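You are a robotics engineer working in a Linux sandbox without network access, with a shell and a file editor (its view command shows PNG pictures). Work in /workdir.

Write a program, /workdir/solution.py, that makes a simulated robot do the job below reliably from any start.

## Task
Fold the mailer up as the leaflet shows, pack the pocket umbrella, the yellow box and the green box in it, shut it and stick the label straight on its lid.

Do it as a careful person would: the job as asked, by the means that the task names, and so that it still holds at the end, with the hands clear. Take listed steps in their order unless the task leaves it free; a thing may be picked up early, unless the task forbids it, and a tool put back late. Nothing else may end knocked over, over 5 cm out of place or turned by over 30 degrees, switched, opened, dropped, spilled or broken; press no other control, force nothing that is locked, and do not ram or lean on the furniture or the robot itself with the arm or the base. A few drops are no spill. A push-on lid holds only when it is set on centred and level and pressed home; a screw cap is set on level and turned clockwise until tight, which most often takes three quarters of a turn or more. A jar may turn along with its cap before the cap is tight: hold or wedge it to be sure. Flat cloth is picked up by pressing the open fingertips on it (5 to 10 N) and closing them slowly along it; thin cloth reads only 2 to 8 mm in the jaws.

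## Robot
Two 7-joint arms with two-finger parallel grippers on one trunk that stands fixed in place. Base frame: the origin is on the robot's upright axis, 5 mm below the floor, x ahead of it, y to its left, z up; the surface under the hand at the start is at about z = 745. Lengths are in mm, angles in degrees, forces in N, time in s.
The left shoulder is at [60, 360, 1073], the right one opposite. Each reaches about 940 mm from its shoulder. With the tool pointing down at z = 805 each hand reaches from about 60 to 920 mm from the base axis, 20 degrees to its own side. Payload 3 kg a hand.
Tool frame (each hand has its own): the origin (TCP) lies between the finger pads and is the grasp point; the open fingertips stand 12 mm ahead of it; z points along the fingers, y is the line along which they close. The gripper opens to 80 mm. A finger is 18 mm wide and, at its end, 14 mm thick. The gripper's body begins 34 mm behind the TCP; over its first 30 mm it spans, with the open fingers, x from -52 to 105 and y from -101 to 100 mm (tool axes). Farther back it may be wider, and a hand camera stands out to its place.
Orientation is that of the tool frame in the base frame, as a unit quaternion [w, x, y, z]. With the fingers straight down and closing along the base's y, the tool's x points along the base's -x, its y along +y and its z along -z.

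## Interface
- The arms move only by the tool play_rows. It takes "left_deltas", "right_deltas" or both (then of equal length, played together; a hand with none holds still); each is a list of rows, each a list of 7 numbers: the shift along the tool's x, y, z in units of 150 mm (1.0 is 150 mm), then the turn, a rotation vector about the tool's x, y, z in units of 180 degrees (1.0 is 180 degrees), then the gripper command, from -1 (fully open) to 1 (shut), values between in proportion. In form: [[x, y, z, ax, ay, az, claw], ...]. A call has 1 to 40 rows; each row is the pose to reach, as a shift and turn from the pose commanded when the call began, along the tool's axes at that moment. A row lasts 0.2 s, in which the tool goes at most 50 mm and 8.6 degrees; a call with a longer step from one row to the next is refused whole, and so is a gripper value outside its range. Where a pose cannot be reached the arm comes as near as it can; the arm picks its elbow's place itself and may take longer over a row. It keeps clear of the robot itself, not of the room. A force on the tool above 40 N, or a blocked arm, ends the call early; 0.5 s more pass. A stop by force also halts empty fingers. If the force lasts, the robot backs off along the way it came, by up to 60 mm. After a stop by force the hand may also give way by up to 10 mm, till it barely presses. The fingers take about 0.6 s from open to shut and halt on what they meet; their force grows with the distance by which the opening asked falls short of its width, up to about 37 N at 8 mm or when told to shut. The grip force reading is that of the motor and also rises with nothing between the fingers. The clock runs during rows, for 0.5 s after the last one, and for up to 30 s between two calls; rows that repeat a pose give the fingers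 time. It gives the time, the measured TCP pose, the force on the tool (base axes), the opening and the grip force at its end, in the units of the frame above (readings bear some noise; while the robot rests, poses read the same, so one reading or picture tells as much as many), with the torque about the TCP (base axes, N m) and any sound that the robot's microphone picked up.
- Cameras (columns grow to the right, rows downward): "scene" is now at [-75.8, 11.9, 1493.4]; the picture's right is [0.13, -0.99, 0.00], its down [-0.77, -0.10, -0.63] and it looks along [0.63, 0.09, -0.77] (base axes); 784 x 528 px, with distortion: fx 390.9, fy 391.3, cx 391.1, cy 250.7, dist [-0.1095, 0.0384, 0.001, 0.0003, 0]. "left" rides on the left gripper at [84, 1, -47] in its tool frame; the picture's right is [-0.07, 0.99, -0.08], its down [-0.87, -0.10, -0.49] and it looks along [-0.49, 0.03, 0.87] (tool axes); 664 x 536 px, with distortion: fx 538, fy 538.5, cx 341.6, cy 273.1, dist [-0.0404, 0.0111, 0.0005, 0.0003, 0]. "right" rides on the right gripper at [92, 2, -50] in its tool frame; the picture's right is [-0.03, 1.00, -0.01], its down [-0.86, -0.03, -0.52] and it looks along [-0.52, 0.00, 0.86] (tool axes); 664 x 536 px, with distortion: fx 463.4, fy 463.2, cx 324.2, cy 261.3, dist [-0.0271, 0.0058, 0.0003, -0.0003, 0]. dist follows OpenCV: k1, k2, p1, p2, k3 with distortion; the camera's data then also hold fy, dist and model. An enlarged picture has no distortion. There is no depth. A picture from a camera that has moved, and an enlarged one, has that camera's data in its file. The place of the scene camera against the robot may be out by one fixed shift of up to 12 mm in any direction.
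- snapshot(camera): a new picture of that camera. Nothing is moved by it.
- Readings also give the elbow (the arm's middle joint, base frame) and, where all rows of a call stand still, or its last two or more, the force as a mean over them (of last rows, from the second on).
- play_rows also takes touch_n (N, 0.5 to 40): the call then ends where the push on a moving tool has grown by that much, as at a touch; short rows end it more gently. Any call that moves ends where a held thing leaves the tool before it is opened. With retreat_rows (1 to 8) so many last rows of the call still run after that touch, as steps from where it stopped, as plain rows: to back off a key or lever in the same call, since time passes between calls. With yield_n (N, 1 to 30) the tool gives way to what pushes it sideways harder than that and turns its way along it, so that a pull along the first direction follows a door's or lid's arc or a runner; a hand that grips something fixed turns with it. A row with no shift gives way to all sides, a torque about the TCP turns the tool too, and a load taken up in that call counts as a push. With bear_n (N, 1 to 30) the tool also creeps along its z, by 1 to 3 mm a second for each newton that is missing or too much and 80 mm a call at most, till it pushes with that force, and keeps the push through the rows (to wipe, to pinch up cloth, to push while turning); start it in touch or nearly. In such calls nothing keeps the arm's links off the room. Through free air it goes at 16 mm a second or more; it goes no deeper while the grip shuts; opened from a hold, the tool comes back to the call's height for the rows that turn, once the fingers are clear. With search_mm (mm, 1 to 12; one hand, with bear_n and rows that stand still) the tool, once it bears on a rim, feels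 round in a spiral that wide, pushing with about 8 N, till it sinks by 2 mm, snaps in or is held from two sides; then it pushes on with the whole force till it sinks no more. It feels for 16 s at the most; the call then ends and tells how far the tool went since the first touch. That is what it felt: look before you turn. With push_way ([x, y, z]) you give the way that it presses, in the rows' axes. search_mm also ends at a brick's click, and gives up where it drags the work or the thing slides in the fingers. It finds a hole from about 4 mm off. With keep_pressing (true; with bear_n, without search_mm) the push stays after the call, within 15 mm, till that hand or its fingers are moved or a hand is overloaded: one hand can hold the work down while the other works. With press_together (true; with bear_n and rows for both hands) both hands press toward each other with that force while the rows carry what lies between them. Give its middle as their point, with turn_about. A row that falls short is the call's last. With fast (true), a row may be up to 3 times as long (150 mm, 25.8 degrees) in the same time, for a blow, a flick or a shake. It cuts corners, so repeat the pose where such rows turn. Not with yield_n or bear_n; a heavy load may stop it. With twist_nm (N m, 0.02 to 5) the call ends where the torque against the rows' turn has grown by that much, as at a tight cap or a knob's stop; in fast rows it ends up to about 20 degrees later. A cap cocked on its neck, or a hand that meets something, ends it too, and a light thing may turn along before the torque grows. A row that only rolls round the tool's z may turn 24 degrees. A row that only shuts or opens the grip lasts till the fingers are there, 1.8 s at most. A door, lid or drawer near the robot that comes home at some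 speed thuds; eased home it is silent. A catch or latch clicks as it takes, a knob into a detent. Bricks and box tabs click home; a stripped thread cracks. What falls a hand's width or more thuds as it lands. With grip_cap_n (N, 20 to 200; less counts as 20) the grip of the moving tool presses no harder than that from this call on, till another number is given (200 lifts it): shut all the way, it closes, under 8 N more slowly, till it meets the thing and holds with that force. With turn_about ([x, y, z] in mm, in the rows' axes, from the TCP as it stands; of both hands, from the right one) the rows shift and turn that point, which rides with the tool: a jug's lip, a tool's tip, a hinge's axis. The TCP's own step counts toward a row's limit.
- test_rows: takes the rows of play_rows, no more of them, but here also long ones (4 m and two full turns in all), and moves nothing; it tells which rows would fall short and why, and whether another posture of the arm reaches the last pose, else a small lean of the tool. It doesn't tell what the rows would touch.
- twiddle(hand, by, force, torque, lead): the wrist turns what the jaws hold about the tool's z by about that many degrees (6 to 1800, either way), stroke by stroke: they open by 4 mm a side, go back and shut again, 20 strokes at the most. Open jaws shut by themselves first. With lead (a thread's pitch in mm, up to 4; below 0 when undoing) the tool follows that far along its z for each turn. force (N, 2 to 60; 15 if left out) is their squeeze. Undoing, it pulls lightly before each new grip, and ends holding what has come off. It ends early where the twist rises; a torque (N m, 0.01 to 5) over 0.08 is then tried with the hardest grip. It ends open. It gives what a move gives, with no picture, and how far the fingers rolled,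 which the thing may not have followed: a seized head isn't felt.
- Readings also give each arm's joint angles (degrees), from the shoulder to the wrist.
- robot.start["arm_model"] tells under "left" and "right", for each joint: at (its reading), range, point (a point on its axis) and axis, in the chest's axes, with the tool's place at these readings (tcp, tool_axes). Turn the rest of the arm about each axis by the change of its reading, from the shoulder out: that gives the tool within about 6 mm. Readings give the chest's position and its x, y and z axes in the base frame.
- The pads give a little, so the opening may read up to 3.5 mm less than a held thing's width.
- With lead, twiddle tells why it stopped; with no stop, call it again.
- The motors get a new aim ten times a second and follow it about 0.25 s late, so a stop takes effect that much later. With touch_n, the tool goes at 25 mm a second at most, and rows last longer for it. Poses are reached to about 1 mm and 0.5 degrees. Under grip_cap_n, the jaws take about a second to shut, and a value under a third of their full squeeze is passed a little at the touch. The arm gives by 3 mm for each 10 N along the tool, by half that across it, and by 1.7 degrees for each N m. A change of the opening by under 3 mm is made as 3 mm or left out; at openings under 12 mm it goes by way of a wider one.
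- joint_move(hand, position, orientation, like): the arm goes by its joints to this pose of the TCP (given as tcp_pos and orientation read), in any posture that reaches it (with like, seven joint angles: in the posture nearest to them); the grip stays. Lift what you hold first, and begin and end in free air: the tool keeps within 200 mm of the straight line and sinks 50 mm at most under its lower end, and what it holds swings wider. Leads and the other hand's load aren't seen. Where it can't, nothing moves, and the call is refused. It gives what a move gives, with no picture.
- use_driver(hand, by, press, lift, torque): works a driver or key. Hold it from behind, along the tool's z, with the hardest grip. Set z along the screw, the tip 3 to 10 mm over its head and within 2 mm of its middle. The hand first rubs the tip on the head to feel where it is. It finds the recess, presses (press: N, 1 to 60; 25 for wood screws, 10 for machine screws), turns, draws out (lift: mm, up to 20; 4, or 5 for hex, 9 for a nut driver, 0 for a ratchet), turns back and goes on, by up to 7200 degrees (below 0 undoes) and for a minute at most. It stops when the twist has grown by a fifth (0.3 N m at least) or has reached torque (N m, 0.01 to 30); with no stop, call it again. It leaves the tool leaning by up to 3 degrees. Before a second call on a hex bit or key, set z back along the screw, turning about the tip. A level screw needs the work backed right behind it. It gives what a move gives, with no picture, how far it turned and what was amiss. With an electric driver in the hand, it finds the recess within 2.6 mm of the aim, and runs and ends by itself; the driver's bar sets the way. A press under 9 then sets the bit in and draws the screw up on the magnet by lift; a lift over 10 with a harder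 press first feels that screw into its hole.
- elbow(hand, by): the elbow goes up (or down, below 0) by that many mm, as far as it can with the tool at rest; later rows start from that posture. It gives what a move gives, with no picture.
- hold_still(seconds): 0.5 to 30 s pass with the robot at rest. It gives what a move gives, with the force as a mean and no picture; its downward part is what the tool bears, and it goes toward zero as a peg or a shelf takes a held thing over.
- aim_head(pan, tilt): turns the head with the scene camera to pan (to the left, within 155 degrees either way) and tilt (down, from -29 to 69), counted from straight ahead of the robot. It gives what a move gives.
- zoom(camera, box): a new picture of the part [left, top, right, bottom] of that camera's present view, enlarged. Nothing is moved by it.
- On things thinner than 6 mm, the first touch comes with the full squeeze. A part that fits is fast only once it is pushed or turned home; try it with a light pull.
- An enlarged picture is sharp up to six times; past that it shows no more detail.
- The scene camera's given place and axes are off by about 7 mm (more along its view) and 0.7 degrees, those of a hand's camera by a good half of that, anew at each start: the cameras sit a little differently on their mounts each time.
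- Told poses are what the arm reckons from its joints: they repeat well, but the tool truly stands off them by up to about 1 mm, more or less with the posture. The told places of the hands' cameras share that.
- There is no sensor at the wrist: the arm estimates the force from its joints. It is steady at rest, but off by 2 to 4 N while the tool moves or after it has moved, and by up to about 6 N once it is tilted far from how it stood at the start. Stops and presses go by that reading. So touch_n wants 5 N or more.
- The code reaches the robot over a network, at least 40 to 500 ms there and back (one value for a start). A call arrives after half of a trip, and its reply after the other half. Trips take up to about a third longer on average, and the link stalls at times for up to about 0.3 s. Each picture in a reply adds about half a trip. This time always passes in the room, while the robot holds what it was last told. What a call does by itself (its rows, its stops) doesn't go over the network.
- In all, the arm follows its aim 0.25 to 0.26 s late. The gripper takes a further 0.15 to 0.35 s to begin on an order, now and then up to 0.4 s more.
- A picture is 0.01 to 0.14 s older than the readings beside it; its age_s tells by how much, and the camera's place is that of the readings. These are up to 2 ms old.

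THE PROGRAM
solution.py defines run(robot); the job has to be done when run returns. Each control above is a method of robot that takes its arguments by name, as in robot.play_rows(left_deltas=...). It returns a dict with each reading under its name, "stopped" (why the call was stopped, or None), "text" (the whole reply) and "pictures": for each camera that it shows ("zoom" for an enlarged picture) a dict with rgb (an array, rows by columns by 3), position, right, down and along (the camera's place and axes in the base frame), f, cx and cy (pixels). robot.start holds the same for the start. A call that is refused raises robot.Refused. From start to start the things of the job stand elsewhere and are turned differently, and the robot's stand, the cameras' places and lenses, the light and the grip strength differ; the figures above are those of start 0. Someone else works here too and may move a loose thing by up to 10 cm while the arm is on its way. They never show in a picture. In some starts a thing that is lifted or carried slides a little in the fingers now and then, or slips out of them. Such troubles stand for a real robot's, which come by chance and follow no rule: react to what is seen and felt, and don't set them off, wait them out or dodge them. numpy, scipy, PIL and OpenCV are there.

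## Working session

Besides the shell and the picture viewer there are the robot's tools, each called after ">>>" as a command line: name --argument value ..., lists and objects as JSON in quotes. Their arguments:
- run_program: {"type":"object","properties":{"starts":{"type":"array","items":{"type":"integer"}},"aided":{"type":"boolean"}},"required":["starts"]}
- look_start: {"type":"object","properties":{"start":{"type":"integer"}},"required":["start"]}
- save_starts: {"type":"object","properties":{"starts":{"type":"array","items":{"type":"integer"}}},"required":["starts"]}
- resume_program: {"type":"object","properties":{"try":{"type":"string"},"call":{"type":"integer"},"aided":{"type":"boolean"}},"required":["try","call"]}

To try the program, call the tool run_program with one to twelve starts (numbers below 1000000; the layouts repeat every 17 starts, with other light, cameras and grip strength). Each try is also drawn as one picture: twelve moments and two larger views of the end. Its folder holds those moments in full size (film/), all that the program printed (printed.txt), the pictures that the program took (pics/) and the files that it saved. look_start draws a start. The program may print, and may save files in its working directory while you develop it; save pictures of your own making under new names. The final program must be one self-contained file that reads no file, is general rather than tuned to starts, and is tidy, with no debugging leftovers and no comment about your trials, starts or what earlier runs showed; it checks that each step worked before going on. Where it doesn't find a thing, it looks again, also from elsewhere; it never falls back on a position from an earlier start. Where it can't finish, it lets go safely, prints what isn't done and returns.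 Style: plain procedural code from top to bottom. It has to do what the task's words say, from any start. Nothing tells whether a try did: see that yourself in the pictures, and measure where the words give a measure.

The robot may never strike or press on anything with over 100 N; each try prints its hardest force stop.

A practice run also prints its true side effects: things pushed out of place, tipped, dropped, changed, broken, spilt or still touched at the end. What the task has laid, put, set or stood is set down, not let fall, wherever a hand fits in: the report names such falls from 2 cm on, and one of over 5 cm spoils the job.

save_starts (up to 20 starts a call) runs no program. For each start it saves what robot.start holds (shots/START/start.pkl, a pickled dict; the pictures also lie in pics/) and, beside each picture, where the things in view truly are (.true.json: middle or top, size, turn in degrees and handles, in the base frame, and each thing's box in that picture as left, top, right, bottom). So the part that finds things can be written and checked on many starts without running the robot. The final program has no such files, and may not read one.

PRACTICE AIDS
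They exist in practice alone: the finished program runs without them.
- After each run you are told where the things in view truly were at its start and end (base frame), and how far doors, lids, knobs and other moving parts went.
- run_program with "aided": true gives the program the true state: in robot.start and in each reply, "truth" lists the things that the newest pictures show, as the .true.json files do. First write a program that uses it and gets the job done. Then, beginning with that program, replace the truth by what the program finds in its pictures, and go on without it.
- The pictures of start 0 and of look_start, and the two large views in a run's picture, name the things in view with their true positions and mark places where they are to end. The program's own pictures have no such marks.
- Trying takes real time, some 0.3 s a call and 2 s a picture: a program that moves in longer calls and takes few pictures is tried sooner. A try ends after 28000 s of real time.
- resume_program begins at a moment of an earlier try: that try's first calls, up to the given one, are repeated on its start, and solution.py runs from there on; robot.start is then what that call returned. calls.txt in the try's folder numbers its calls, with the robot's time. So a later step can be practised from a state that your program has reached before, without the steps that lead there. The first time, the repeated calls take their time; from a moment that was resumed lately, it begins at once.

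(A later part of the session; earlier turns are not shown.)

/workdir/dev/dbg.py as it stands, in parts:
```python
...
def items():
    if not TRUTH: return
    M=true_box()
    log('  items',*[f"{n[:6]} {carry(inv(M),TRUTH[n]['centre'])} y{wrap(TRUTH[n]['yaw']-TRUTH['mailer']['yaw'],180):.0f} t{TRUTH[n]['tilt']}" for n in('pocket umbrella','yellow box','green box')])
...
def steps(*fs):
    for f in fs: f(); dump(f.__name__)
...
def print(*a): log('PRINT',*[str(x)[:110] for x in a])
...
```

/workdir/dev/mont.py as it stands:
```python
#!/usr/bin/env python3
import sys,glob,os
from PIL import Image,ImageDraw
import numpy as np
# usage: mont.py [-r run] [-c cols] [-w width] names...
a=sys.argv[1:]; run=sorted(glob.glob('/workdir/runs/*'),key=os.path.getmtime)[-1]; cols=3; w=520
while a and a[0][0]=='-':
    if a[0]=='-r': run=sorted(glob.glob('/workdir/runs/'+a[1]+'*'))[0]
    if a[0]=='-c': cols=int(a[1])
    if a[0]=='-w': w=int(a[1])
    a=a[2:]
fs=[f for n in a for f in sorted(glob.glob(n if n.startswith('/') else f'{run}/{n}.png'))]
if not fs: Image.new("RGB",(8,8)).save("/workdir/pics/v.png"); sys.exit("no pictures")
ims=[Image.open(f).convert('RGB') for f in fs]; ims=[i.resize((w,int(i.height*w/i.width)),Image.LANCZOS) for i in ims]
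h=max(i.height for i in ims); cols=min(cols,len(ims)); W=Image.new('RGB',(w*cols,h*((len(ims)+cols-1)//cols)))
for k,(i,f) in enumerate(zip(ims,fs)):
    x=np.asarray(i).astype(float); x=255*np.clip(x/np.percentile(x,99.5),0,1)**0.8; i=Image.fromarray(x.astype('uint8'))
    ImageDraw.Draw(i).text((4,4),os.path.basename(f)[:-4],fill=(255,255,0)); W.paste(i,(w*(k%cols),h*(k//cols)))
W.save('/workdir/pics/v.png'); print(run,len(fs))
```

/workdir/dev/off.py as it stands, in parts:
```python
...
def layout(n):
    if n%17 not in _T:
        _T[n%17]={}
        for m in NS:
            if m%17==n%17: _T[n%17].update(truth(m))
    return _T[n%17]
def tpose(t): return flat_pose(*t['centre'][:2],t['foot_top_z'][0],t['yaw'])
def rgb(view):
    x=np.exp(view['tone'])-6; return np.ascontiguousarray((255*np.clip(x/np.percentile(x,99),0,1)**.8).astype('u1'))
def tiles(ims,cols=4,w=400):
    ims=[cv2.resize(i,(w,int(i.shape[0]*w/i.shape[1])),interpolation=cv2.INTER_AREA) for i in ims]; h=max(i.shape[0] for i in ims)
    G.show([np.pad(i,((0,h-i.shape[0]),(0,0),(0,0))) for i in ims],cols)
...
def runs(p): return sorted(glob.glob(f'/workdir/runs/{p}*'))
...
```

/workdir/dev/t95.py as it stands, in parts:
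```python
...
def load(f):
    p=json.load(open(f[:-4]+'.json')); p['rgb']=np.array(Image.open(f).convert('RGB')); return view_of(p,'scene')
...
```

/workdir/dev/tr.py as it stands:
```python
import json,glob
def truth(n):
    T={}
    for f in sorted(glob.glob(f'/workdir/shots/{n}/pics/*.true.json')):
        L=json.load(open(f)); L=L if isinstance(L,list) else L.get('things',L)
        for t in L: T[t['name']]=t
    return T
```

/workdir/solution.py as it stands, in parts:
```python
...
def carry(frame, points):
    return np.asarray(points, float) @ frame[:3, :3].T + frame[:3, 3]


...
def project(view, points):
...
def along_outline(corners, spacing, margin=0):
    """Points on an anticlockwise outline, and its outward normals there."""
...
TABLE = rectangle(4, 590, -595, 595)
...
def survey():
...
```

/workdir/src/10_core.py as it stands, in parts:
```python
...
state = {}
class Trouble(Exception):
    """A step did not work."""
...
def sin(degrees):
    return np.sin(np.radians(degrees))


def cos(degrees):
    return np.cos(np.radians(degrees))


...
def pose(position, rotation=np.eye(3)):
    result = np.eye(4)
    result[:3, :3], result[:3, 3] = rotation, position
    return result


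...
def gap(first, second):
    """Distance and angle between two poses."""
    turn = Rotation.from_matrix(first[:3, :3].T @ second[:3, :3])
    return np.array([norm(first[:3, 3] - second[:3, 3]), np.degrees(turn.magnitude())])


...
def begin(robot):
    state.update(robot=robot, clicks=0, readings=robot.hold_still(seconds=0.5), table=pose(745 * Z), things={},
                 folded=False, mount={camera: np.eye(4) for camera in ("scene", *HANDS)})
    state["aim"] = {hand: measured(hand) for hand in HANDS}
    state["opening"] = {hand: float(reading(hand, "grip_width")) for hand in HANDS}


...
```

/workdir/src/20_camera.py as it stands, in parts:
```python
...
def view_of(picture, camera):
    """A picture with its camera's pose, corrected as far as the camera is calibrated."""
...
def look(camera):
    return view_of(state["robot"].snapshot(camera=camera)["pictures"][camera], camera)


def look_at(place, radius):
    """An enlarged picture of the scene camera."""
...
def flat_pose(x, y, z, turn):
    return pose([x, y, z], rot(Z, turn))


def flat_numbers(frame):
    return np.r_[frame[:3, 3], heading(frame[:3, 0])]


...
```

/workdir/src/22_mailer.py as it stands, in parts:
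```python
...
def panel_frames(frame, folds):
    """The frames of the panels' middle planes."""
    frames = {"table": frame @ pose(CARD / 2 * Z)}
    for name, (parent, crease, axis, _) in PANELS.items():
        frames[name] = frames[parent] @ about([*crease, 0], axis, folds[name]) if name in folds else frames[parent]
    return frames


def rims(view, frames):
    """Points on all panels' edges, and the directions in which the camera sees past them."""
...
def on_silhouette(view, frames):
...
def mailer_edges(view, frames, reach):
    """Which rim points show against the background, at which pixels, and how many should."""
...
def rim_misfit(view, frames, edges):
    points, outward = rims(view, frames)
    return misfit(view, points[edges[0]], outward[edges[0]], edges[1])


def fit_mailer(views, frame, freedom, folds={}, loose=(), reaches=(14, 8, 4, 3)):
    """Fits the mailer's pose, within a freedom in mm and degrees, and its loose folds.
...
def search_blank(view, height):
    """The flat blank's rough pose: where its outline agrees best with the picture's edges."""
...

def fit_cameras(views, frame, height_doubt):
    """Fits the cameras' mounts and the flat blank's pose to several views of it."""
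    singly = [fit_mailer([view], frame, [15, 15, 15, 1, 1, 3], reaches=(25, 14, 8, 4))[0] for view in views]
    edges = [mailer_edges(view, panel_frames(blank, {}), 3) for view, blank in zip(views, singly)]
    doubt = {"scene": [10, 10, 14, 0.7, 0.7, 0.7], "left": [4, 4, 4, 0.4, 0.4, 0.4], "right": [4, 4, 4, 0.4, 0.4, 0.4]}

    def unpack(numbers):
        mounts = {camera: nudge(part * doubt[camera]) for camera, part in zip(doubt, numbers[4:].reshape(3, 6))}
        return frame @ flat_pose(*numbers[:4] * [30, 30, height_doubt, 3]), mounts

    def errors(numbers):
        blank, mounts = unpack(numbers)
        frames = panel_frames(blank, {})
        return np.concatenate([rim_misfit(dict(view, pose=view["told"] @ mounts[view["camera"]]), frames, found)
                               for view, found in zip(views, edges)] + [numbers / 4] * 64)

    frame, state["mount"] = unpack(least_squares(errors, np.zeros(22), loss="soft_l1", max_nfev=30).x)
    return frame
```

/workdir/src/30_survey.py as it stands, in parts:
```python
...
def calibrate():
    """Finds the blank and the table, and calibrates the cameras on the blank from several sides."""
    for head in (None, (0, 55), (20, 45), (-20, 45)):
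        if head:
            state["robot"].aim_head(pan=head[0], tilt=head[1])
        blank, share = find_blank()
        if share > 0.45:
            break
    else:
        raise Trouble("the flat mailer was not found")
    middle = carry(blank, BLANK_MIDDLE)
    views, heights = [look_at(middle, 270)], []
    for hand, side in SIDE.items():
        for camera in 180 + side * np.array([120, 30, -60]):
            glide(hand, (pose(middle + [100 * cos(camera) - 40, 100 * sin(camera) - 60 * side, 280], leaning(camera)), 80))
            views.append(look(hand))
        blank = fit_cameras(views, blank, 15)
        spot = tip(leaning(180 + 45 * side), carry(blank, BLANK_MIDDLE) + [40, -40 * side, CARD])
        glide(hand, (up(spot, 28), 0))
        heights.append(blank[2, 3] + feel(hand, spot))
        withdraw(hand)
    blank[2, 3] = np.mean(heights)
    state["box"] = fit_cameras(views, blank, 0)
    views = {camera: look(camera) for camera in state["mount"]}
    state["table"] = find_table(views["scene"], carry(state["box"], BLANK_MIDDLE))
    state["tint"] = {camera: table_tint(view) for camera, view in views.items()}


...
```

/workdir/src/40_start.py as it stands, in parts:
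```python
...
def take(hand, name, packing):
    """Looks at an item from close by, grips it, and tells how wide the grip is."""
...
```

View /workdir/pics/v.png

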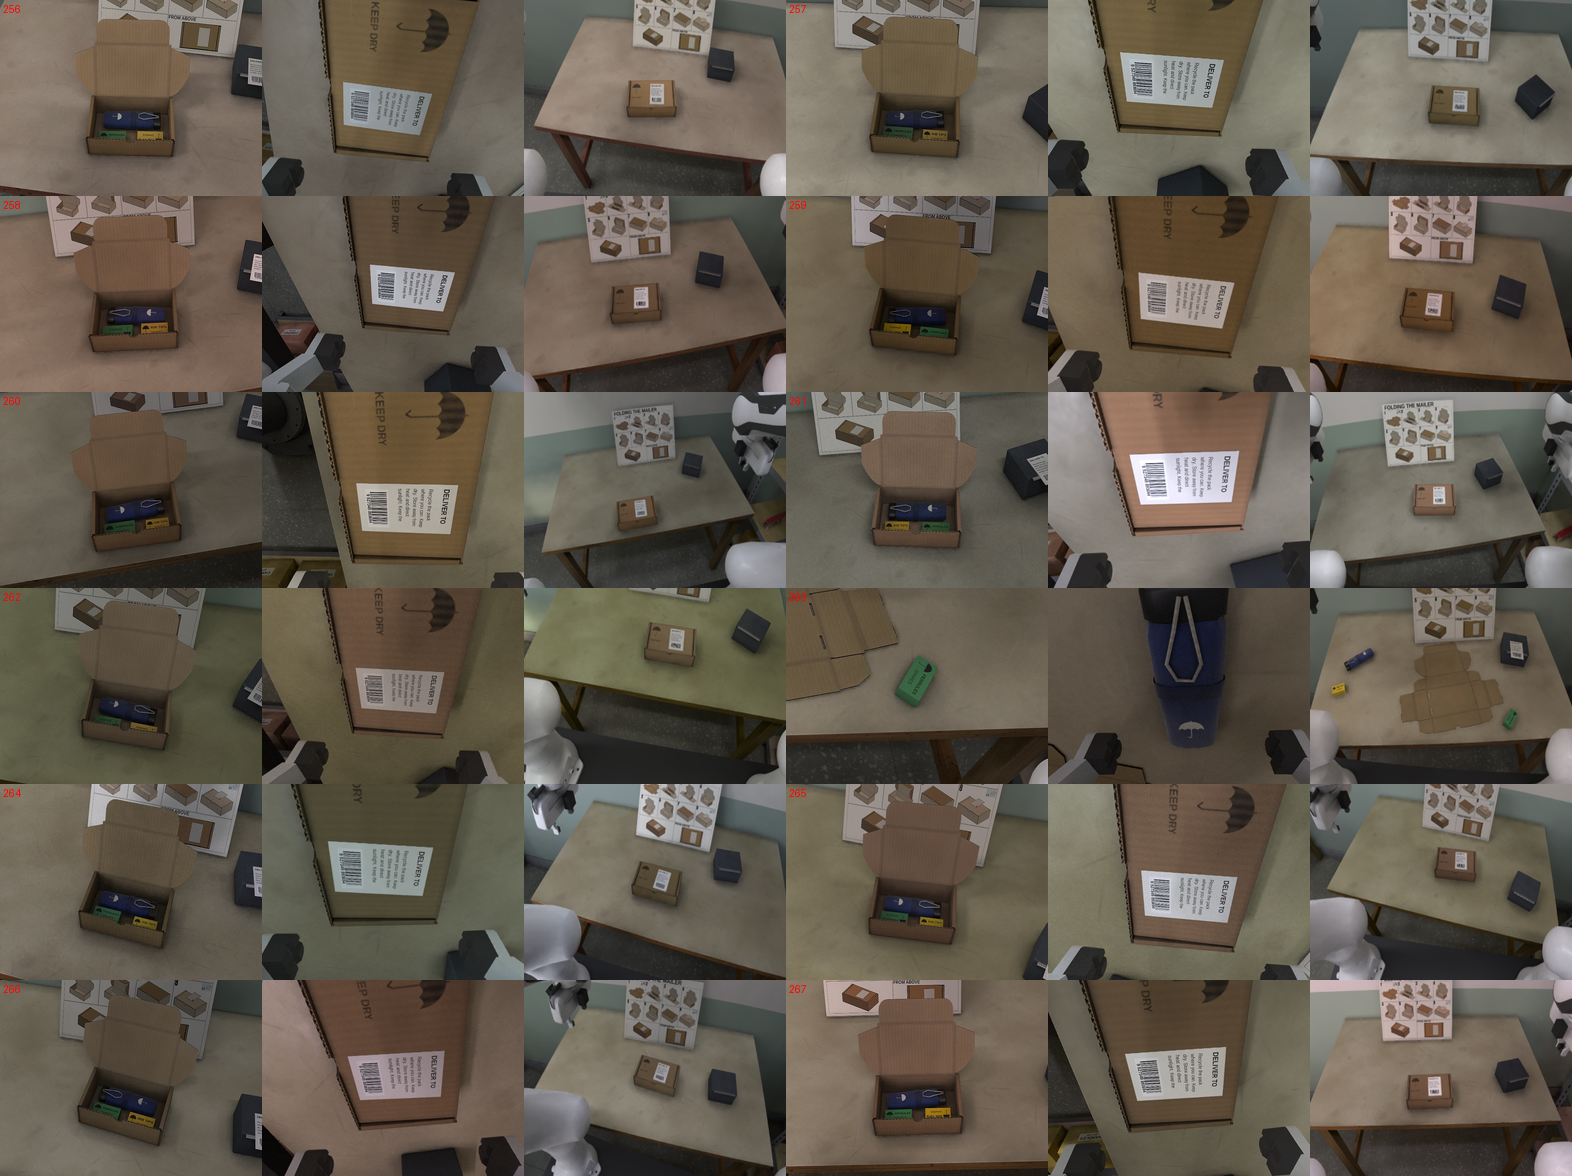

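```bash
cd /workdir && sed -n 58,100p runs/157_start263/calls.txt | awk '{printf "%s %s %s; ",$1,$2,$4}'; python3 dev/mont.py -c 4 -w 390 $PWD/runs/157_start263/pics/{046_scene,063_right,064_zoom,066_right,079_right,082_right,092_right,096_right}.png; cat > dev/e37.py <<'E'
def run(robot):
    begin(robot); DBG.update(verbose=False); steps(survey); DBG.update(verbose=True,q=1); log(flat_numbers(state['table']),state['things'])
    take('right','green box',False)
E
dev/mk e37
```

```text
58 94.2 joint_move; 59 95.7 play_rows; 60 95.8 snapshot; 61 96.0 zoom; 62 97.8 play_rows; 63 97.9 snapshot; 64 99.6 play_rows; 65 100.6 joint_move; 66 102.0 play_rows; 67 102.2 snapshot; 68 102.3 zoom; 69 104.2 play_rows; 70 104.3 snapshot; 71 107.4 play_rows; 72 108.5 play_rows; 73 111.7 play_rows; 74 113.5 play_rows; 75 115.2 play_rows; 76 116.2 joint_move; 77 117.6 play_rows; 78 117.7 snapshot; 79 117.9 zoom; 80 119.7 play_rows; 81 119.9 snapshot; 82 123.0 play_rows; 83 124.0 play_rows; 84 127.5 play_rows; 85 129.1 play_rows; 86 130.7 play_rows; 87 132.2 play_rows; 88 134.0 play_rows; 89 135.3 play_rows; 90 137.1 play_rows; 91 138.2 joint_move; 92 139.8 joint_move; 93 139.9 snapshot; 94 140.2 zoom; 95 142.6 joint_move; 96 144.4 play_rows; 97 144.5 snapshot; 98 144.7 zoom; 99 147.2 play_rows; 100 147.3 snapshot; /workdir/runs/157_start267 8
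```

View /workdir/pics/v.png

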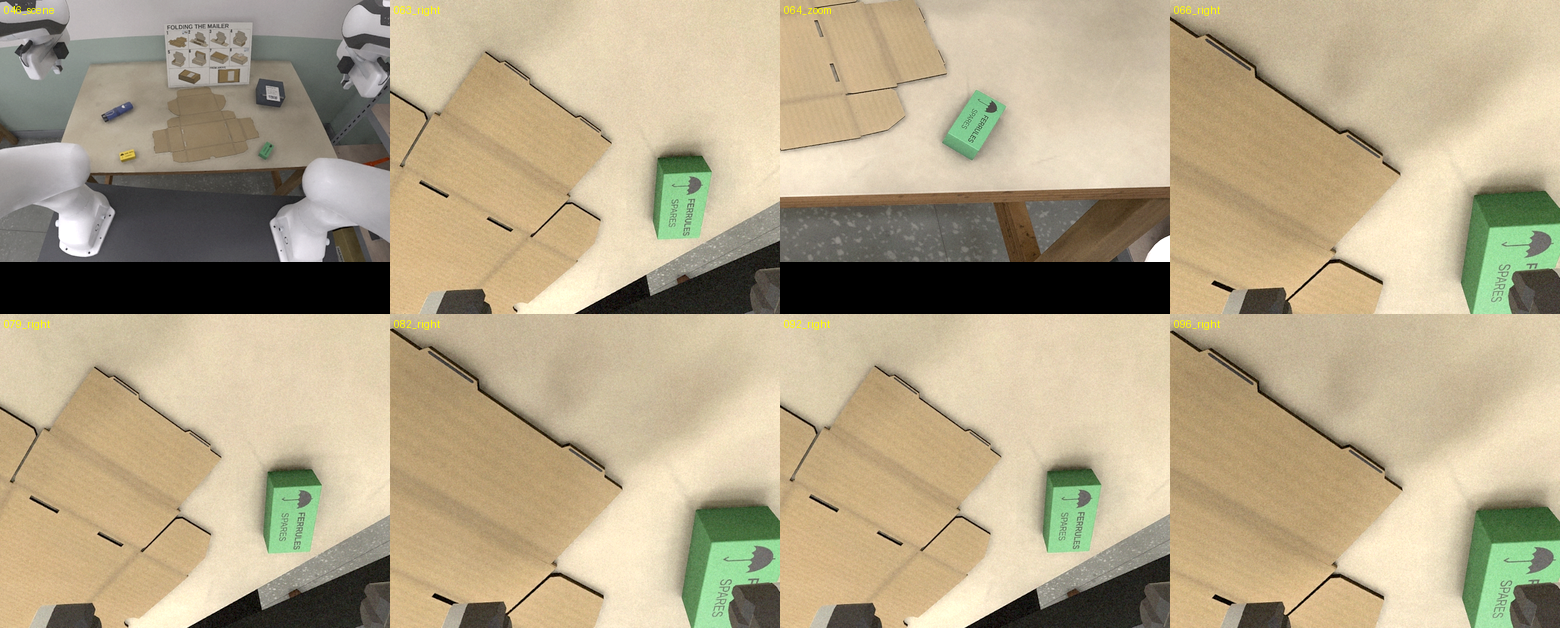

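>>> run_program --starts '[263]' --aided true

```text
start 263: the program ran to its end; ended at 130 s after 86 calls; force stops 0; side effects: none; picture: runs/158_start263/film.png
truly, at the start (base frame, mm): mailer middle [424.0, -41.0, 732.0], turned -76.0 degrees; pocket umbrella middle [516.0, 371.0, 743.0], turned 130.0 degrees; mailer inside top [428.0, -40.0, 734.0], turned -76.0 degrees; yellow box middle [290.0, 270.0, 741.0], turned -67.0 degrees; green box middle [353.0, -289.0, 742.0], turned 146.0 degrees; label middle [626.0, -342.0, 806.0], turned -96.0 degrees; label feeder middle [664.0, -346.0, 768.0], turned -96.0 degrees; mailer right inner wall middle [473.0, -232.0, 732.0], turned to 0.0 degrees (shut 90.0, open 0.0); mailer right back ear middle [542.0, -143.0, 732.0], turned to 0.0 degrees (shut 90.0, open 0.0); mailer left lid wing middle [572.0, 113.0, 732.0], turned to 0.0 degrees (shut 90.0, open 0.0); mailer right wall top middle [465.0, -201.0, 732.0], turned to 0.0 degrees (shut 90.0, open 0.0); mailer right outer wall middle [457.0, -170.0, 732.0], turned to 0.0 degrees (shut 90.0, open 0.0); mailer right lid wing middle [627.0, -107.0, 732.0], turned to 0.0 degrees (shut 90.0, open 0.0); mailer left back ear middle [480.0, 104.0, 732.0], turned to 0.0 degrees (shut 90.0, open 0.0); mailer right front ear middle [369.0, -187.0, 732.0], turned to -0.0 degrees (shut 90.0, open 0.0); mailer tuck flap middle [681.0, 23.0, 732.0], turned to -0.0 degrees (shut 90.0, open 0.0)
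truly, at the end (base frame, mm): mailer middle [424.0, -41.0, 732.0], turned -76.0 degrees; pocket umbrella middle [516.0, 371.0, 743.0], turned 130.0 degrees; mailer inside top [428.0, -40.0, 734.0], turned -76.0 degrees; yellow box middle [290.0, 270.0, 741.0], turned -67.0 degrees; green box middle [353.0, -289.0, 742.0], turned 146.0 degrees; mailer right inner wall middle [472.0, -232.0, 732.0], turned to -0.0 degrees (shut 90.0, open 0.0); mailer right wall top middle [465.0, -201.0, 732.0], turned to -0.0 degrees (shut 90.0, open 0.0); mailer right outer wall middle [457.0, -170.0, 732.0], turned to 0.0 degrees (shut 90.0, open 0.0); mailer right front ear middle [369.0, -186.0, 732.0], turned to 0.0 degrees (shut 90.0, open 0.0); mailer right back ear middle [542.0, -143.0, 732.0], turned to 0.0 degrees (shut 90.0, open 0.0); mailer front wall middle [337.0, -63.0, 732.0], turned to 0.0 degrees (shut 90.0, open 0.0); label feeder middle [664.0, -346.0, 768.0], turned -96.0 degrees; mailer right lid wing middle [627.0, -107.0, 732.0], turned to 0.0 degrees (shut 90.0, open 0.0); mailer back wall middle [512.0, -19.0, 732.0], turned to -0.0 degrees (shut 90.0, open 0.0); mailer lid middle [598.0, 3.0, 732.0], turned to 0.0 degrees (shut 90.0, open 0.0); mailer left front ear middle [307.0, 60.0, 732.0], turned to 0.0 degrees (shut 90.0, open 0.0)
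truly, parts that move: mailer right inner wall turns from 90 (shut) to 0 (open) degrees: 0 at the start, 0 to 0 on the way, -0 at the end; mailer right back ear turns from 90 (shut) to 0 (open) degrees: 0 at the start, 0 to 0 on the way, 0 at the end; mailer left lid wing turns from 90 (shut) to 0 (open) degrees: 0 at the start, 0 to 0 on the way, 0 at the end; mailer right wall top turns from 90 (shut) to 0 (open) degrees: 0 at the start, 0 to 0 on the way, -0 at the end; mailer right outer wall turns from 90 (shut) to 0 (open) degrees: 0 at the start, 0 to 0 on the way, 0 at the end; mailer right lid wing turns from 90 (shut) to 0 (open) degrees: 0 at the start, 0 to 0 on the way, 0 at the end; mailer left back ear turns from 90 (shut) to 0 (open) degrees: 0 at the start, 0 to 0 on the way, 0 at the end; mailer right front ear turns from 90 (shut) to 0 (open) degrees: -0 at the start, -0 to -0 on the way, 0 at the end
```

```bash
cd /workdir && dev/final; cut -c1-220 runs/158_start263/log.txt | tail -50
```

```text
#29 cal [424. -40. -76.] 0 err [-0.8  0.6  0.   0.1]
[48 survey] [322.1 -92.9 731.   12. ] {'pocket umbrella': (array([[  0.7,   0.7,   0. , 478. ],
       [ -0.7,   0.7,   0. , 319.9],
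       [  0. ,   0. ,   1. , 731. ],
       [  0. ,   0. ,   0. ,   1. ]]), array([116.3,  35. ,  24.9])), 'yellow box': (array([[ -0.4,  -0.9,   0. , 289.7],
       [  0.9,  -0.4,   0. , 269.6],
       [  0. ,   0. ,   1. , 731. ],
       [  0. ,   0. ,   0. ,   1. ]]), array([57.3, 32.7, 21.6])), 'green box': (array([[   0.8,    0.5,    0. ,  430.2],
       [  -0.5,    0.8,    0. , -265.7],
       [   0. ,    0. ,    1. ,  731. ],
       [   0. ,    0. ,    0. ,    1. ]]), array([68. , 33.1, 23.9])), 'label feeder': (array([[   0.1,   -1. ,    0. ,  670. ],
       [   1. ,    0.1,    0. , -345.9],
       [   0. ,    0. ,    1. ,  731. ],
       [   0. ,    0. ,    0. ,    1. ]]), array([116.5, 107.4,  74.6]))}
 #50 take r e[0.4 0.3] F[1 0 0] g79.9[  12   -4   -1  154    0   29 -136]  
#52 green  err [77.1 23.2] 1.9 [-1.7 -2.7  0.9]
 #53 take r e[0.7 0.3] F[1 2 0] g67.1[  13    9    0  158    1   12 -134]  
again green box
 #55 take r e[1.  0.3] F[ 0  1 -1] g67.1[  13   -9    0  159    0   30 -134]  
 #57 take r e[0.2 0.5] F[-1  0 -2] g79.9[  11   -4   -1  154    0   30 -136]  
#59 green  err [77.1 23.2] 1.9 [-1.6 -2.7  0.9]
 #60 take r e[0.9 0.2] F[ 0  1 -2] g67.1[  13    9    0  158   -1   11 -132]  
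again green box
 #62 take r e[1.  0.2] F[-1  1 -1] g67.1[  13   -9    1  159    0   30 -133]  
 #64 take r e[0.4 0.2] F[ 0  1 -1] g79.9[  11   -4    0  154    0   30 -136]  
#66 green  err [77.1 23.3] 2.1 [-1.8 -2.8  0.9]
 #67 take r e[1.2 0.2] F[0 1 0] g67.1[  13    9    1  158    0   12 -133]  
 #69 take r e[1.1 0.2] F[ 2  2 -1] g67.1[  14   21    0  155    1    3 -135]  
 #70 take r e[1.1 0.2] F[ 2  1 -1] g67.1[  14   21    0  155    1    3 -135]  
 #71 take r e[1.1 0.2] F[ 2  1 -1] g0.7[  14   21    0  155    1    3 -135]  
 #72 take r e[1.1 0.2] F[ 2  1 -1] g66.8[  14   21    0  155    1    3 -135]  
again green box
 #73 take r e[1.6 0.2] F[ 1  1 -2] g66.8[  14   -9    0  159    0   30 -133]  
 #75 take r e[0.2 0.2] F[ 0  0 -2] g79.8[  12   -4   -2  154    0   30 -137]  
#77 green  err [77.1 23.2] 1.9 [-1.7 -2.7  0.9]
 #78 take r e[0.6 0.1] F[0 1 1] g66.8[  14    9    0  158    0   11 -133]  
 #80 take r e[0.8 0.1] F[1 2 1] g66.8[  13   21    0  155    0    2 -133]  
 #81 take r e[0.8 0.1] F[1 2 1] g66.8[  13   21    0  155    0    2 -133]  
 #82 take r e[0.9 0.1] F[1 2 1] g0.1[  13   21    0  155    0    2 -133]  
 #83 take r e[0.8 0.1] F[1 2 1] g66.9[  13   21    0  155    0    2 -133]  
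again green box
 #84 take r e[0.8 0.2] F[ 0  1 -1] g66.9[  16   -9   -2  159    0   30 -132]  
EXC Trouble('the green box could not be taken up') [('run', 1857), ('take', 994)]
#86 pic 07exc  ('at', [1, -1, 0], 0)
```

```bash
cd /workdir && diff solution.py dev/bak/final157.py && echo "solution = final157"; ls runs/158_start263; cut -c1-200 runs/158_start263/log.txt | head -24; cat > dev/t101.py <<'E'
exec(open('/workdir/dev/off.py').read())
d=runs('158')[0]; state.update(pickle.load(open(d+'/survey.state','rb')))
TB=pickle.load(open('dev/tables.pkl','rb')); print('table',flat_numbers(state['table']),'layout',flat_numbers(TB[8]))
print({n:(flat_numbers(p),s) for n,(p,s) in state['things'].items()})
v=dict(state['scene']); v['pose']=v['told']@state['mount']['scene']; im=rgb(v)
for T,c in((state['table'],(255,0,0)),(TB[8],(0,255,0))):
    cv2.polylines(im,[project(v,carry(T,along_outline(TABLE,10)[0])).astype(np.int32)],True,c,1)
for n,(p,s) in state['things'].items(): cv2.circle(im,tuple(project(v,p[:3,3]).astype(int)),3,(255,0,255),-1)
tiles([im],1,1100)
E
python3 dev/t101.py
```

```text
solution = final157
01green0.png
01green0.view
01green1.png
01green1.view
02moved0.png
02moved0.view
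03green0.png
03green0.view
03green1.png
03green1.view
04moved0.png
04moved0.view
05green0.png
05green0.view
05green1.png
05green1.view
06green0.png
06green0.view
06green1.png
06green1.view
07exc0.png
07exc0.view
calls.txt
film
film.png
log.txt
pics
printed.txt
solution.py
survey.state
#29 cal [424. -40. -76.] 0 err [-0.8  0.6  0.   0.1]
[48 survey] [322.1 -92.9 731.   12. ] {'pocket umbrella': (array([[  0.7,   0.7,   0. , 478. ],
       [ -0.7,   0.7,   0. , 319.9],
       [  0. ,   0. ,   1. , 731. ],
       [  0. ,   0. ,   0. ,   1. ]]), array([116.3,  35. ,  24.9])), 'yellow box': (array([[ -0.4,  -0.9,   0. , 289.7],
       [  0.9,  -0.4,   0. , 269.6],
       [  0. ,   0. ,   1. , 731. ],
       [  0. ,   0. ,   0. ,   1. ]]), array([57.3, 32.7, 21.6])), 'green box': (array([[   0.8,    0.5,    0. ,  430.2],
       [  -0.5,    0.8,    0. , -265.7],
       [   0. ,    0. ,    1. ,  731. ],
       [   0. ,    0. ,    0. ,    1. ]]), array([68. , 33.1, 23.9])), 'label feeder': (array([[   0.1,   -1. ,    0. ,  670. ],
       [   1. ,    0.1,    0. , -345.9],
       [   0. ,    0. ,    1. ,  731. ],
       [   0. ,    0. ,    0. ,    1. ]]), array([116.5, 107.4,  74.6]))}
 #50 take r e[0.4 0.3] F[1 0 0] g79.9[  12   -4   -1  154    0   29 -136]  
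#52 green  err [77.1 23.2] 1.9 [-1.7 -2.7  0.9]
 #53 take r e[0.7 0.3] F[1 2 0] g67.1[  13    9    0  158    1   12 -134]  
again green box
 #55 take r e[1.  0.3] F[ 0  1 -1] g67.1[  13   -9    0  159    0   30 -134]  
 #57 take r e[0.2 0.5] F[-1  0 -2] g79.9[  11   -4   -1  154    0   30 -136]  
#59 green  err [77.1 23.2] 1.9 [-1.6 -2.7  0.9]
 #60 take r e[0.9 0.2] F[ 0  1 -2] g67.1[  13    9    0  158   -1   11 -132]  
again green box
 #62 take r e[1.  0.2] F[-1  1 -1] g67.1[  13   -9    1  159    0   30 -133]  
table [322.1 -92.9 731.   12. ] layout [249.7 -20.  731.    5.5]
{'pocket umbrella': (array([478. , 319.9, 731. , -42.6]), array([116.3,  35. ,  24.9])), 'yellow box': (array([289.7, 269.6, 731. , 113.5]), array([57.3, 32.7, 21.6])), 'green box': (array([ 430.2, -265.7,  731. ,  -31.9]), array([68. , 33.1, 23.9])), 'label feeder': (array([ 670. , -345.9,  731. ,   84.1]), array([116.5, 107.4,  74.6]))}
```

View /workdir/pics/v.png

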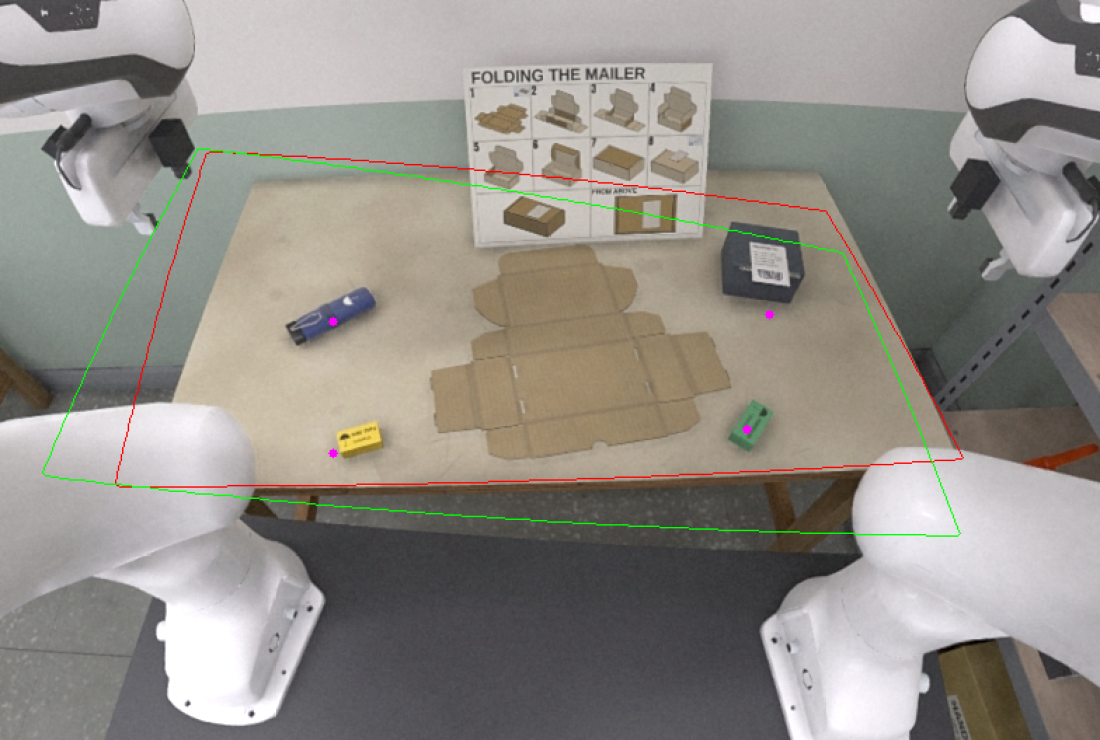

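```bash
cd /workdir && ls runs/157_start263/pics | grep png | head -16 | tr '\n' ' '; cat > dev/t102.py <<'E'
exec(open('/workdir/dev/off.py').read())
import json
def load(f):
    p=json.load(open(f[:-4]+'.json')); p['rgb']=np.array(Image.open(f).convert('RGB')); c=f[:-4].split('_')[-1]; return view_of(p,'scene' if c=='zoom' else c)
def nums(M): return np.r_[M[:3,3],np.degrees(Rotation.from_matrix(M[:3,:3]).as_rotvec())]
P=sorted(glob.glob('/workdir/runs/157_start263/pics/*.png'))[3:]
V=[load(f) for f in P[:9]]
TB=flat_pose(424,-41,731,-76)
r=search_blank(V[0],745); B,_,s=fit_mailer([V[1]],r,[20,20,20,0,0,5]); print('rough',flat_numbers(r),'fit',flat_numbers(B),s)
ims=[]
for F in(B,TB):
    S,_,s=fit_mailer([V[2]],F,[15,15,15,1,1,3],reaches=(25,14,8,4)); print('singly',flat_numbers(S),s)
    v=V[2]; im=rgb(v)
    for FF,c in((F,(0,255,0)),(S,(255,0,0))):
        fr=panel_frames(FF,{}); pts,_=rims(v,fr); ex=on_silhouette(v,fr)
        for p in project(v,pts[ex]): cv2.circle(im,tuple(p.astype(int)),1,c,-1)
    ims.append(im)
    for v in V[3:]:
        S,_,s=fit_mailer([v],F,[15,15,15,1,1,3],reaches=(25,14,8,4)); print('  ',v['camera'],flat_numbers(S),round(s,2))
tiles(ims,2,700)
print({c:nums(M) for c,M in pickle.load(open(runs('158')[0]+'/survey.state','rb'))['mount'].items()})
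E
python3 dev/t102.py
```

```text
000_left.png 000_right.png 000_scene.png 005_scene.png 006_zoom.png 007_zoom.png 009_left.png 012_left.png 014_left.png 025_right.png 028_right.png 030_right.png 037_scene.png 038_left.png 039_right.png 040_scene.png rough [452.3 -38.9 745.  -76. ] fit [447.9 -40.8 748.  -75.4] 0.909967845659164
singly [450.2 -40.4 744.1 -75.5] 0.9134615384615384
   left [428.9 -37.6 729.  -76. ] 0.9
   left [421.7 -35.8 729.3 -75.9] 0.93
   left [419.4 -42.9 730.8 -76.1] 0.94
   right [427.7 -40.  735.2 -75.9] 0.94
   right [424.8 -43.5 734.1 -75.9] 0.93
   right [420.8 -40.2 734.9 -75.9] 0.91
singly [339.7 -65.4 849.9 -71.9] 0.21221864951768488
   left [428.9 -37.6 729.  -76. ] 0.9
   left [421.7 -35.8 729.3 -75.9] 0.93
   left [419.4 -42.9 730.8 -76.1] 0.94
   right [427.7 -40.  735.2 -75.9] 0.94
   right [424.8 -43.5 734.1 -75.9] 0.93
   right [420.8 -40.2 734.9 -76. ] 0.91
{'scene': array([-145.3,    7. ,  141.4,   -0.5,    9.8,   -7. ]), 'left': array([-0.7,  0.7,  1.8, -0.6, -0.2, -0.1]), 'right': array([ 1.2, -0.6,  4. ,  0. ,  0.3,  0.2])}
```

View /workdir/pics/v.png

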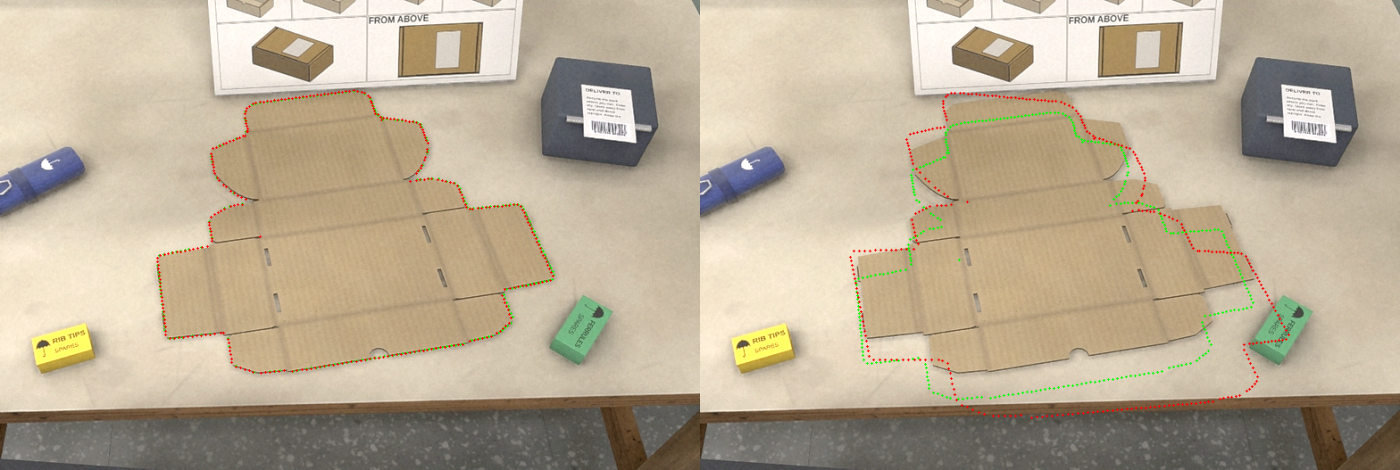

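```bash
cd /workdir && cat > dev/t103.py <<'E'
exec(open('/workdir/dev/off.py').read())
import json
from multiprocessing import Pool
np.set_printoptions(precision=2,suppress=True,linewidth=200)
def load(f):
    p=json.load(open(f[:-4]+'.json')); p['rgb']=np.array(Image.open(f).convert('RGB')); c=f[:-4].split('_')[-1]; return view_of(p,'scene' if c=='zoom' else c)
D=runs('145')+runs('147')+runs('149')+runs('157')+runs('126')
def one(d):
    P=sorted(glob.glob(d+'/pics/*.png'))[3:12]; V=[load(f) for f in P]
    assert [v['camera'][0] for v in V]==list('ssslllrrr'),d
    B,_,s=fit_mailer([V[1]],search_blank(V[0],745),[20,20,20,0,0,5]); good=[]; bad=[0]; Ps=[]
    for k,v in enumerate(V[2:]):
        o=[]
        for sh in(0*X,45*np.array([cos(k*100),sin(k*100),0])):
            with suppress(Trouble): o.append(fit_mailer([v],pose(sh)@B,[15,15,15,1,1,3],reaches=(25,14,8,4)))
        good.append(o[0][2]); Ps.append(o[0][0][:3,3])
        if len(o)>1 and gap(o[0][0],o[1][0])[0]>4: bad.append(o[1][2])
    return np.r_[int(d.split('start')[1]),good,max(bad),len(bad)-1,Ps[0]-np.median(Ps[1:],0)]
if __name__=='__main__':
    cv2.setNumThreads(1)
    with Pool(2) as p: r=np.array(p.map(one,D))
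    print(len(r),r.mean(0),r.min(0),r.max(0),sep='\n'); print(r[np.argsort(r[:,1:8].min(1))][:6]); print(np.sort(r[:,8])[-10:])
E
time OMP_NUM_THREADS=1 python3 dev/t103.py
```

```text
46
[223.02   0.88   0.88   0.91   0.93   0.93   0.91   0.9    0.36   4.39   0.5    0.16   4.86]
[ 56.     0.82   0.26   0.85   0.89   0.85   0.85   0.43   0.18   2.   -21.23 -21.61 -18.98]
[267.     0.93   0.95   0.98   0.95   0.98   0.94   0.96   0.64   7.    27.02  27.18  26.54]
[[251.     0.85   0.26   0.93   0.91   0.92   0.85   0.91   0.54   4.    -5.86  -6.67  26.54]
 [252.     0.84   0.88   0.9    0.94   0.91   0.91   0.43   0.64   4.    23.18  -8.73   3.87]
 [254.     0.86   0.95   0.93   0.93   0.95   0.91   0.66   0.28   5.     0.17  17.36 -18.98]
 [234.     0.86   0.8    0.94   0.9    0.92   0.87   0.9    0.18   3.    -0.14  27.18  12.57]
 [248.     0.88   0.81   0.89   0.91   0.94   0.9    0.85   0.33   6.   -19.11  -2.49   0.21]
 [150.     0.82   0.9    0.88   0.93   0.92   0.86   0.91   0.35   5.   -12.    -5.11   7.85]]
[0.43 0.43 0.45 0.45 0.46 0.49 0.51 0.53 0.54 0.64]
real	1m14.548s
user	2m18.804s
sys	0m0.974s
```

```bash
cd /workdir && python3 - <<'E'
for d,a,b in(('157_start262',28,125),('157_start264',215,300)):
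    L=[l.split() for l in open(f'runs/{d}/calls.txt')]; t=0; o=[]
    for l in L:
        dt=float(l[1])-t; t=float(l[1]); k={'play_rows':'','joint_move':'J','snapshot':'S','zoom':'Z','hold_still':'H','elbow':'E'}.get(l[3],l[3])
        o.append((f'[{l[0]}]' if k in('Z',) else '')+(k if k in('S','Z') else f'{k}{dt:.1f}'))
    print(d,' '.join(o[a:b]),'...',' '.join(o[255:355]) if '262' in d else ''); print(' '.join(sorted(f[:-4] for f in __import__('os').listdir(f'runs/{d}/pics') if f.endswith('png'))[24:]))
E
```

```text
157_start262 S S S S [33]Z S [35]Z S [37]Z S [39]Z [40]Z J2.1 1.7 S [44]Z 1.9 S 3.2 1.0 2.8 4.7 1.4 1.5 1.6 1.3 J1.5 J3.4 1.8 S [59]Z 1.8 S 3.1 1.1 2.6 3.7 1.5 1.5 1.6 1.3 J2.9 S [72]Z J3.0 J2.1 1.9 3.2 8.8 1.8 1.3 1.4 1.7 1.6 J2.9 J3.2 S [86]Z J4.4 J3.0 1.9 3.2 8.7 8.6 4.5 1.2 1.5 1.6 1.7 J2.2 J3.2 S [101]Z J3.8 3.8 2.1 1.1 1.0 1.3 4.2 4.3 1.2 1.1 1.4 3.3 4.7 7.5 2.4 E1.4 1.7 [119]Z J2.7 2.8 1.7 3.0 3.7 3.6 ... 2.6 4.0 2.3 3.5 2.1 2.0 2.7 4.8 4.1 1.0 1.5 2.3 1.5 1.2 J1.7 J1.7 [272]Z S S [275]Z J3.0 1.9 S [279]Z 2.3 S 1.6 J1.5 1.0 S [286]Z 2.3 S 1.5 J1.7 1.0 S [293]Z 2.4 S 2.9 1.6 J1.5 1.0 S [301]Z 2.2 S 1.5 1.1 1.8 1.5 2.0 J3.4 J1.1 [311]Z S [313]Z J3.0 1.0 S [317]Z 2.4 S 3.2 3.0 1.9 4.4 2.7 4.0 1.3 4.7 1.4 J2.9 [330]Z S S [333]Z J2.2 2.0 S [337]Z 1.8 S 3.1 3.1 2.0 3.9 2.6 4.1 1.4 4.7 1.4 J3.2 [350]Z S [352]Z J2.3 2.3 1.6
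051_right 052_zoom 055_right 071_left 072_zoom 074_left 087_scene 088_zoom 104_scene 105_zoom 123_scene 124_zoom 145_zoom 178_zoom 184_zoom 194_zoom 197_zoom 233_zoom 238_zoom 268_zoom 269_scene 270_zoom 277_left 278_zoom 280_left 284_left 285_zoom 288_left 289_zoom 291_left 312_zoom 313_scene 314_scene 315_zoom 318_left 319_zoom 321_left 325_left 326_zoom 328_left 332_left 333_zoom 335_left 340_left 341_zoom 344_left 352_zoom 353_scene 354_zoom 357_left 358_zoom 360_left 372_zoom 373_scene 374_scene 375_zoom 378_right 379_zoom 381_right 393_zoom 394_scene 395_zoom 429_zoom 440_zoom 459_zoom 460_scene 461_zoom 462_zoom 465_right 474_left 490_left 521_left
157_start264 1.8 E1.7 1.1 1.9 2.3 1.3 1.3 J2.2 J2.3 [225]Z S [227]Z J2.5 2.3 1.7 1.5 J2.5 1.7 S [235]Z 2.4 S 3.2 1.1 3.0 3.7 2.4 3.5 1.9 2.7 2.3 4.9 4.1 1.1 1.3 2.3 1.5 1.3 J1.6 J2.0 [256]Z S S [259]Z J2.0 1.7 S [263]Z 2.3 S 3.2 3.1 2.6 3.3 2.7 4.1 1.5 4.7 1.5 J2.6 [276]Z S S [279]Z J2.0 1.7 S [283]Z 2.3 S 3.2 3.1 1.9 5.5 2.9 4.1 1.5 4.7 1.5 J3.4 [296]Z S [298]Z J2.3 2.3 ... 
050_right 051_zoom 053_right 069_left 070_zoom 072_left 085_left 086_zoom 088_left 101_scene 102_zoom 118_scene 119_zoom 141_zoom 174_zoom 179_zoom 189_zoom 193_zoom 228_zoom 234_zoom 264_zoom 265_scene 266_zoom 273_left 274_zoom 276_left 297_zoom 298_scene 299_scene 300_zoom 303_left 304_zoom 306_left 318_zoom 319_scene 320_scene 321_zoom 324_right 325_zoom 327_right 339_zoom 340_scene 341_zoom 375_zoom 387_zoom 406_zoom 407_scene 408_zoom 409_zoom 412_right 421_left 436_left 467_left
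```

```bash
cd /workdir && python3 - <<'E'
def sub(f,old,new):
    s=open(f).read(); assert s.count(old)==1,(f,old); open(f,'w').write(s.replace(old,new))
f='src/22_mailer.py'
sub(f,'''def fit_cameras(views, frame, height_doubt):
    """Fits the cameras' mounts and the flat blank's pose to several views of it."""
    singly = [fit_mailer([view], frame, [15, 15, 15, 1, 1, 3], reaches=(25, 14, 8, 4))[0] for view in views]
    edges = [mailer_edges(view, panel_frames(blank, {}), 3) for view, blank in zip(views, singly)]
''','''def sight_blank(view, frame):
    """The view with the flat blank's edges in it, or None. An uncalibrated camera shows them somewhere round a pose."""
    best, share = None, 0.5
    for x, y in product((0, -25, 25), repeat=2):
        with suppress(Trouble):
            fit = fit_mailer([view], pose([x, y, 0]) @ frame, [15, 15, 15, 1, 1, 3], reaches=(25, 14, 8, 4))
            if fit[2] > share:
                best, share = (view, mailer_edges(view, panel_frames(fit[0], {}), 3)), fit[2]
        if share > 0.8:
            break
    return best


def fit_cameras(sights, frame, height_doubt):
    """Fits the cameras' mounts and the flat blank's pose to its edges in several views."""
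''')
sub(f,'''        return np.concatenate([rim_misfit(dict(view, pose=view["told"] @ mounts[view["camera"]]), frames, found)
                               for view, found in zip(views, edges)] + [numbers / 4] * 64)
''','''        return np.concatenate([rim_misfit(dict(view, pose=view["told"] @ mounts[view["camera"]]), frames, edges)
                               for view, edges in filter(None, sights)] + [numbers / 4] * 64)
''')
f='src/30_survey.py'
sub(f,"    views, heights = [look_at(middle, 270)], []\n","    sights, heights = [sight_blank(look_at(middle, 270), blank)], []\n")
sub(f,"            views.append(look(hand))\n        blank = fit_cameras(views, blank, 15)\n",
'''            sights.append(sight_blank(look(hand), blank))
        if not any(sights[-3:]):
            raise Trouble(f"the {hand} hand's camera does not show the flat mailer")
        blank = fit_cameras(sights, blank, 15)
''')
sub(f,'fit_cameras(views, blank, 0)','fit_cameras(sights, blank, 0)')
E
cat > dev/t104.py <<'E'
exec(open('/workdir/dev/t103.py').read().split('def one')[0])
def nums(M): return np.r_[M[:3,3],np.degrees(Rotation.from_matrix(M[:3,:3]).as_rotvec())]
def one(d):
    state['mount']={c:np.eye(4) for c in('scene','left','right')}
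    n=int(d.split('start')[1]); V=[load(f) for f in sorted(glob.glob(d+'/pics/*.png'))[3:12]]
    B,_,s=fit_mailer([V[1]],search_blank(V[0],745),[20,20,20,0,0,5]); T=tpose(layout(n)['mailer'])
    S=[sight_blank(v,B) for v in V[2:6]]; B=fit_cameras(S,B,15); z=B[2,3]-T[2,3]; S+=[sight_blank(v,B) for v in V[6:]]; B=fit_cameras(S,B,15)
    B[2,3]=T[2,3]; B=fit_cameras(S,B,0); m=nums(state['mount']['scene'])
    return np.r_[n,sum(x is None for x in S),z,flat_numbers(inv(T)@B)[[0,1,3]],norm(m[:3]),norm(m[3:])]
if __name__=='__main__':
    cv2.setNumThreads(1)
    with Pool(2) as p: r=np.array(p.map(one,D))
    print(len(r),r.mean(0),r.min(0),r.max(0),r[r[:,0]==263],sep='\n')
E
OMP_NUM_THREADS=1 python3 dev/t104.py; python3 dev/mont.py -c 4 -w 390 $PWD/runs/157_start262/pics/{318_left,321_left,325_left,328_left,332_left,335_left,340_left,344_left,357_left,360_left,319_zoom,341_zoom}.png
```

```text
46
[223.02   0.    -0.13   0.07   0.1    0.23  12.6    0.68]
[56.    0.   -7.87 -1.35 -1.42 -0.67  2.57  0.18]
[267.     0.     7.45   1.44   1.54   0.93  23.61   1.4 ]
[[263.     0.     2.95  -0.83   0.55  -0.01  20.65   0.71]]
/workdir/runs/158_start263 12
```

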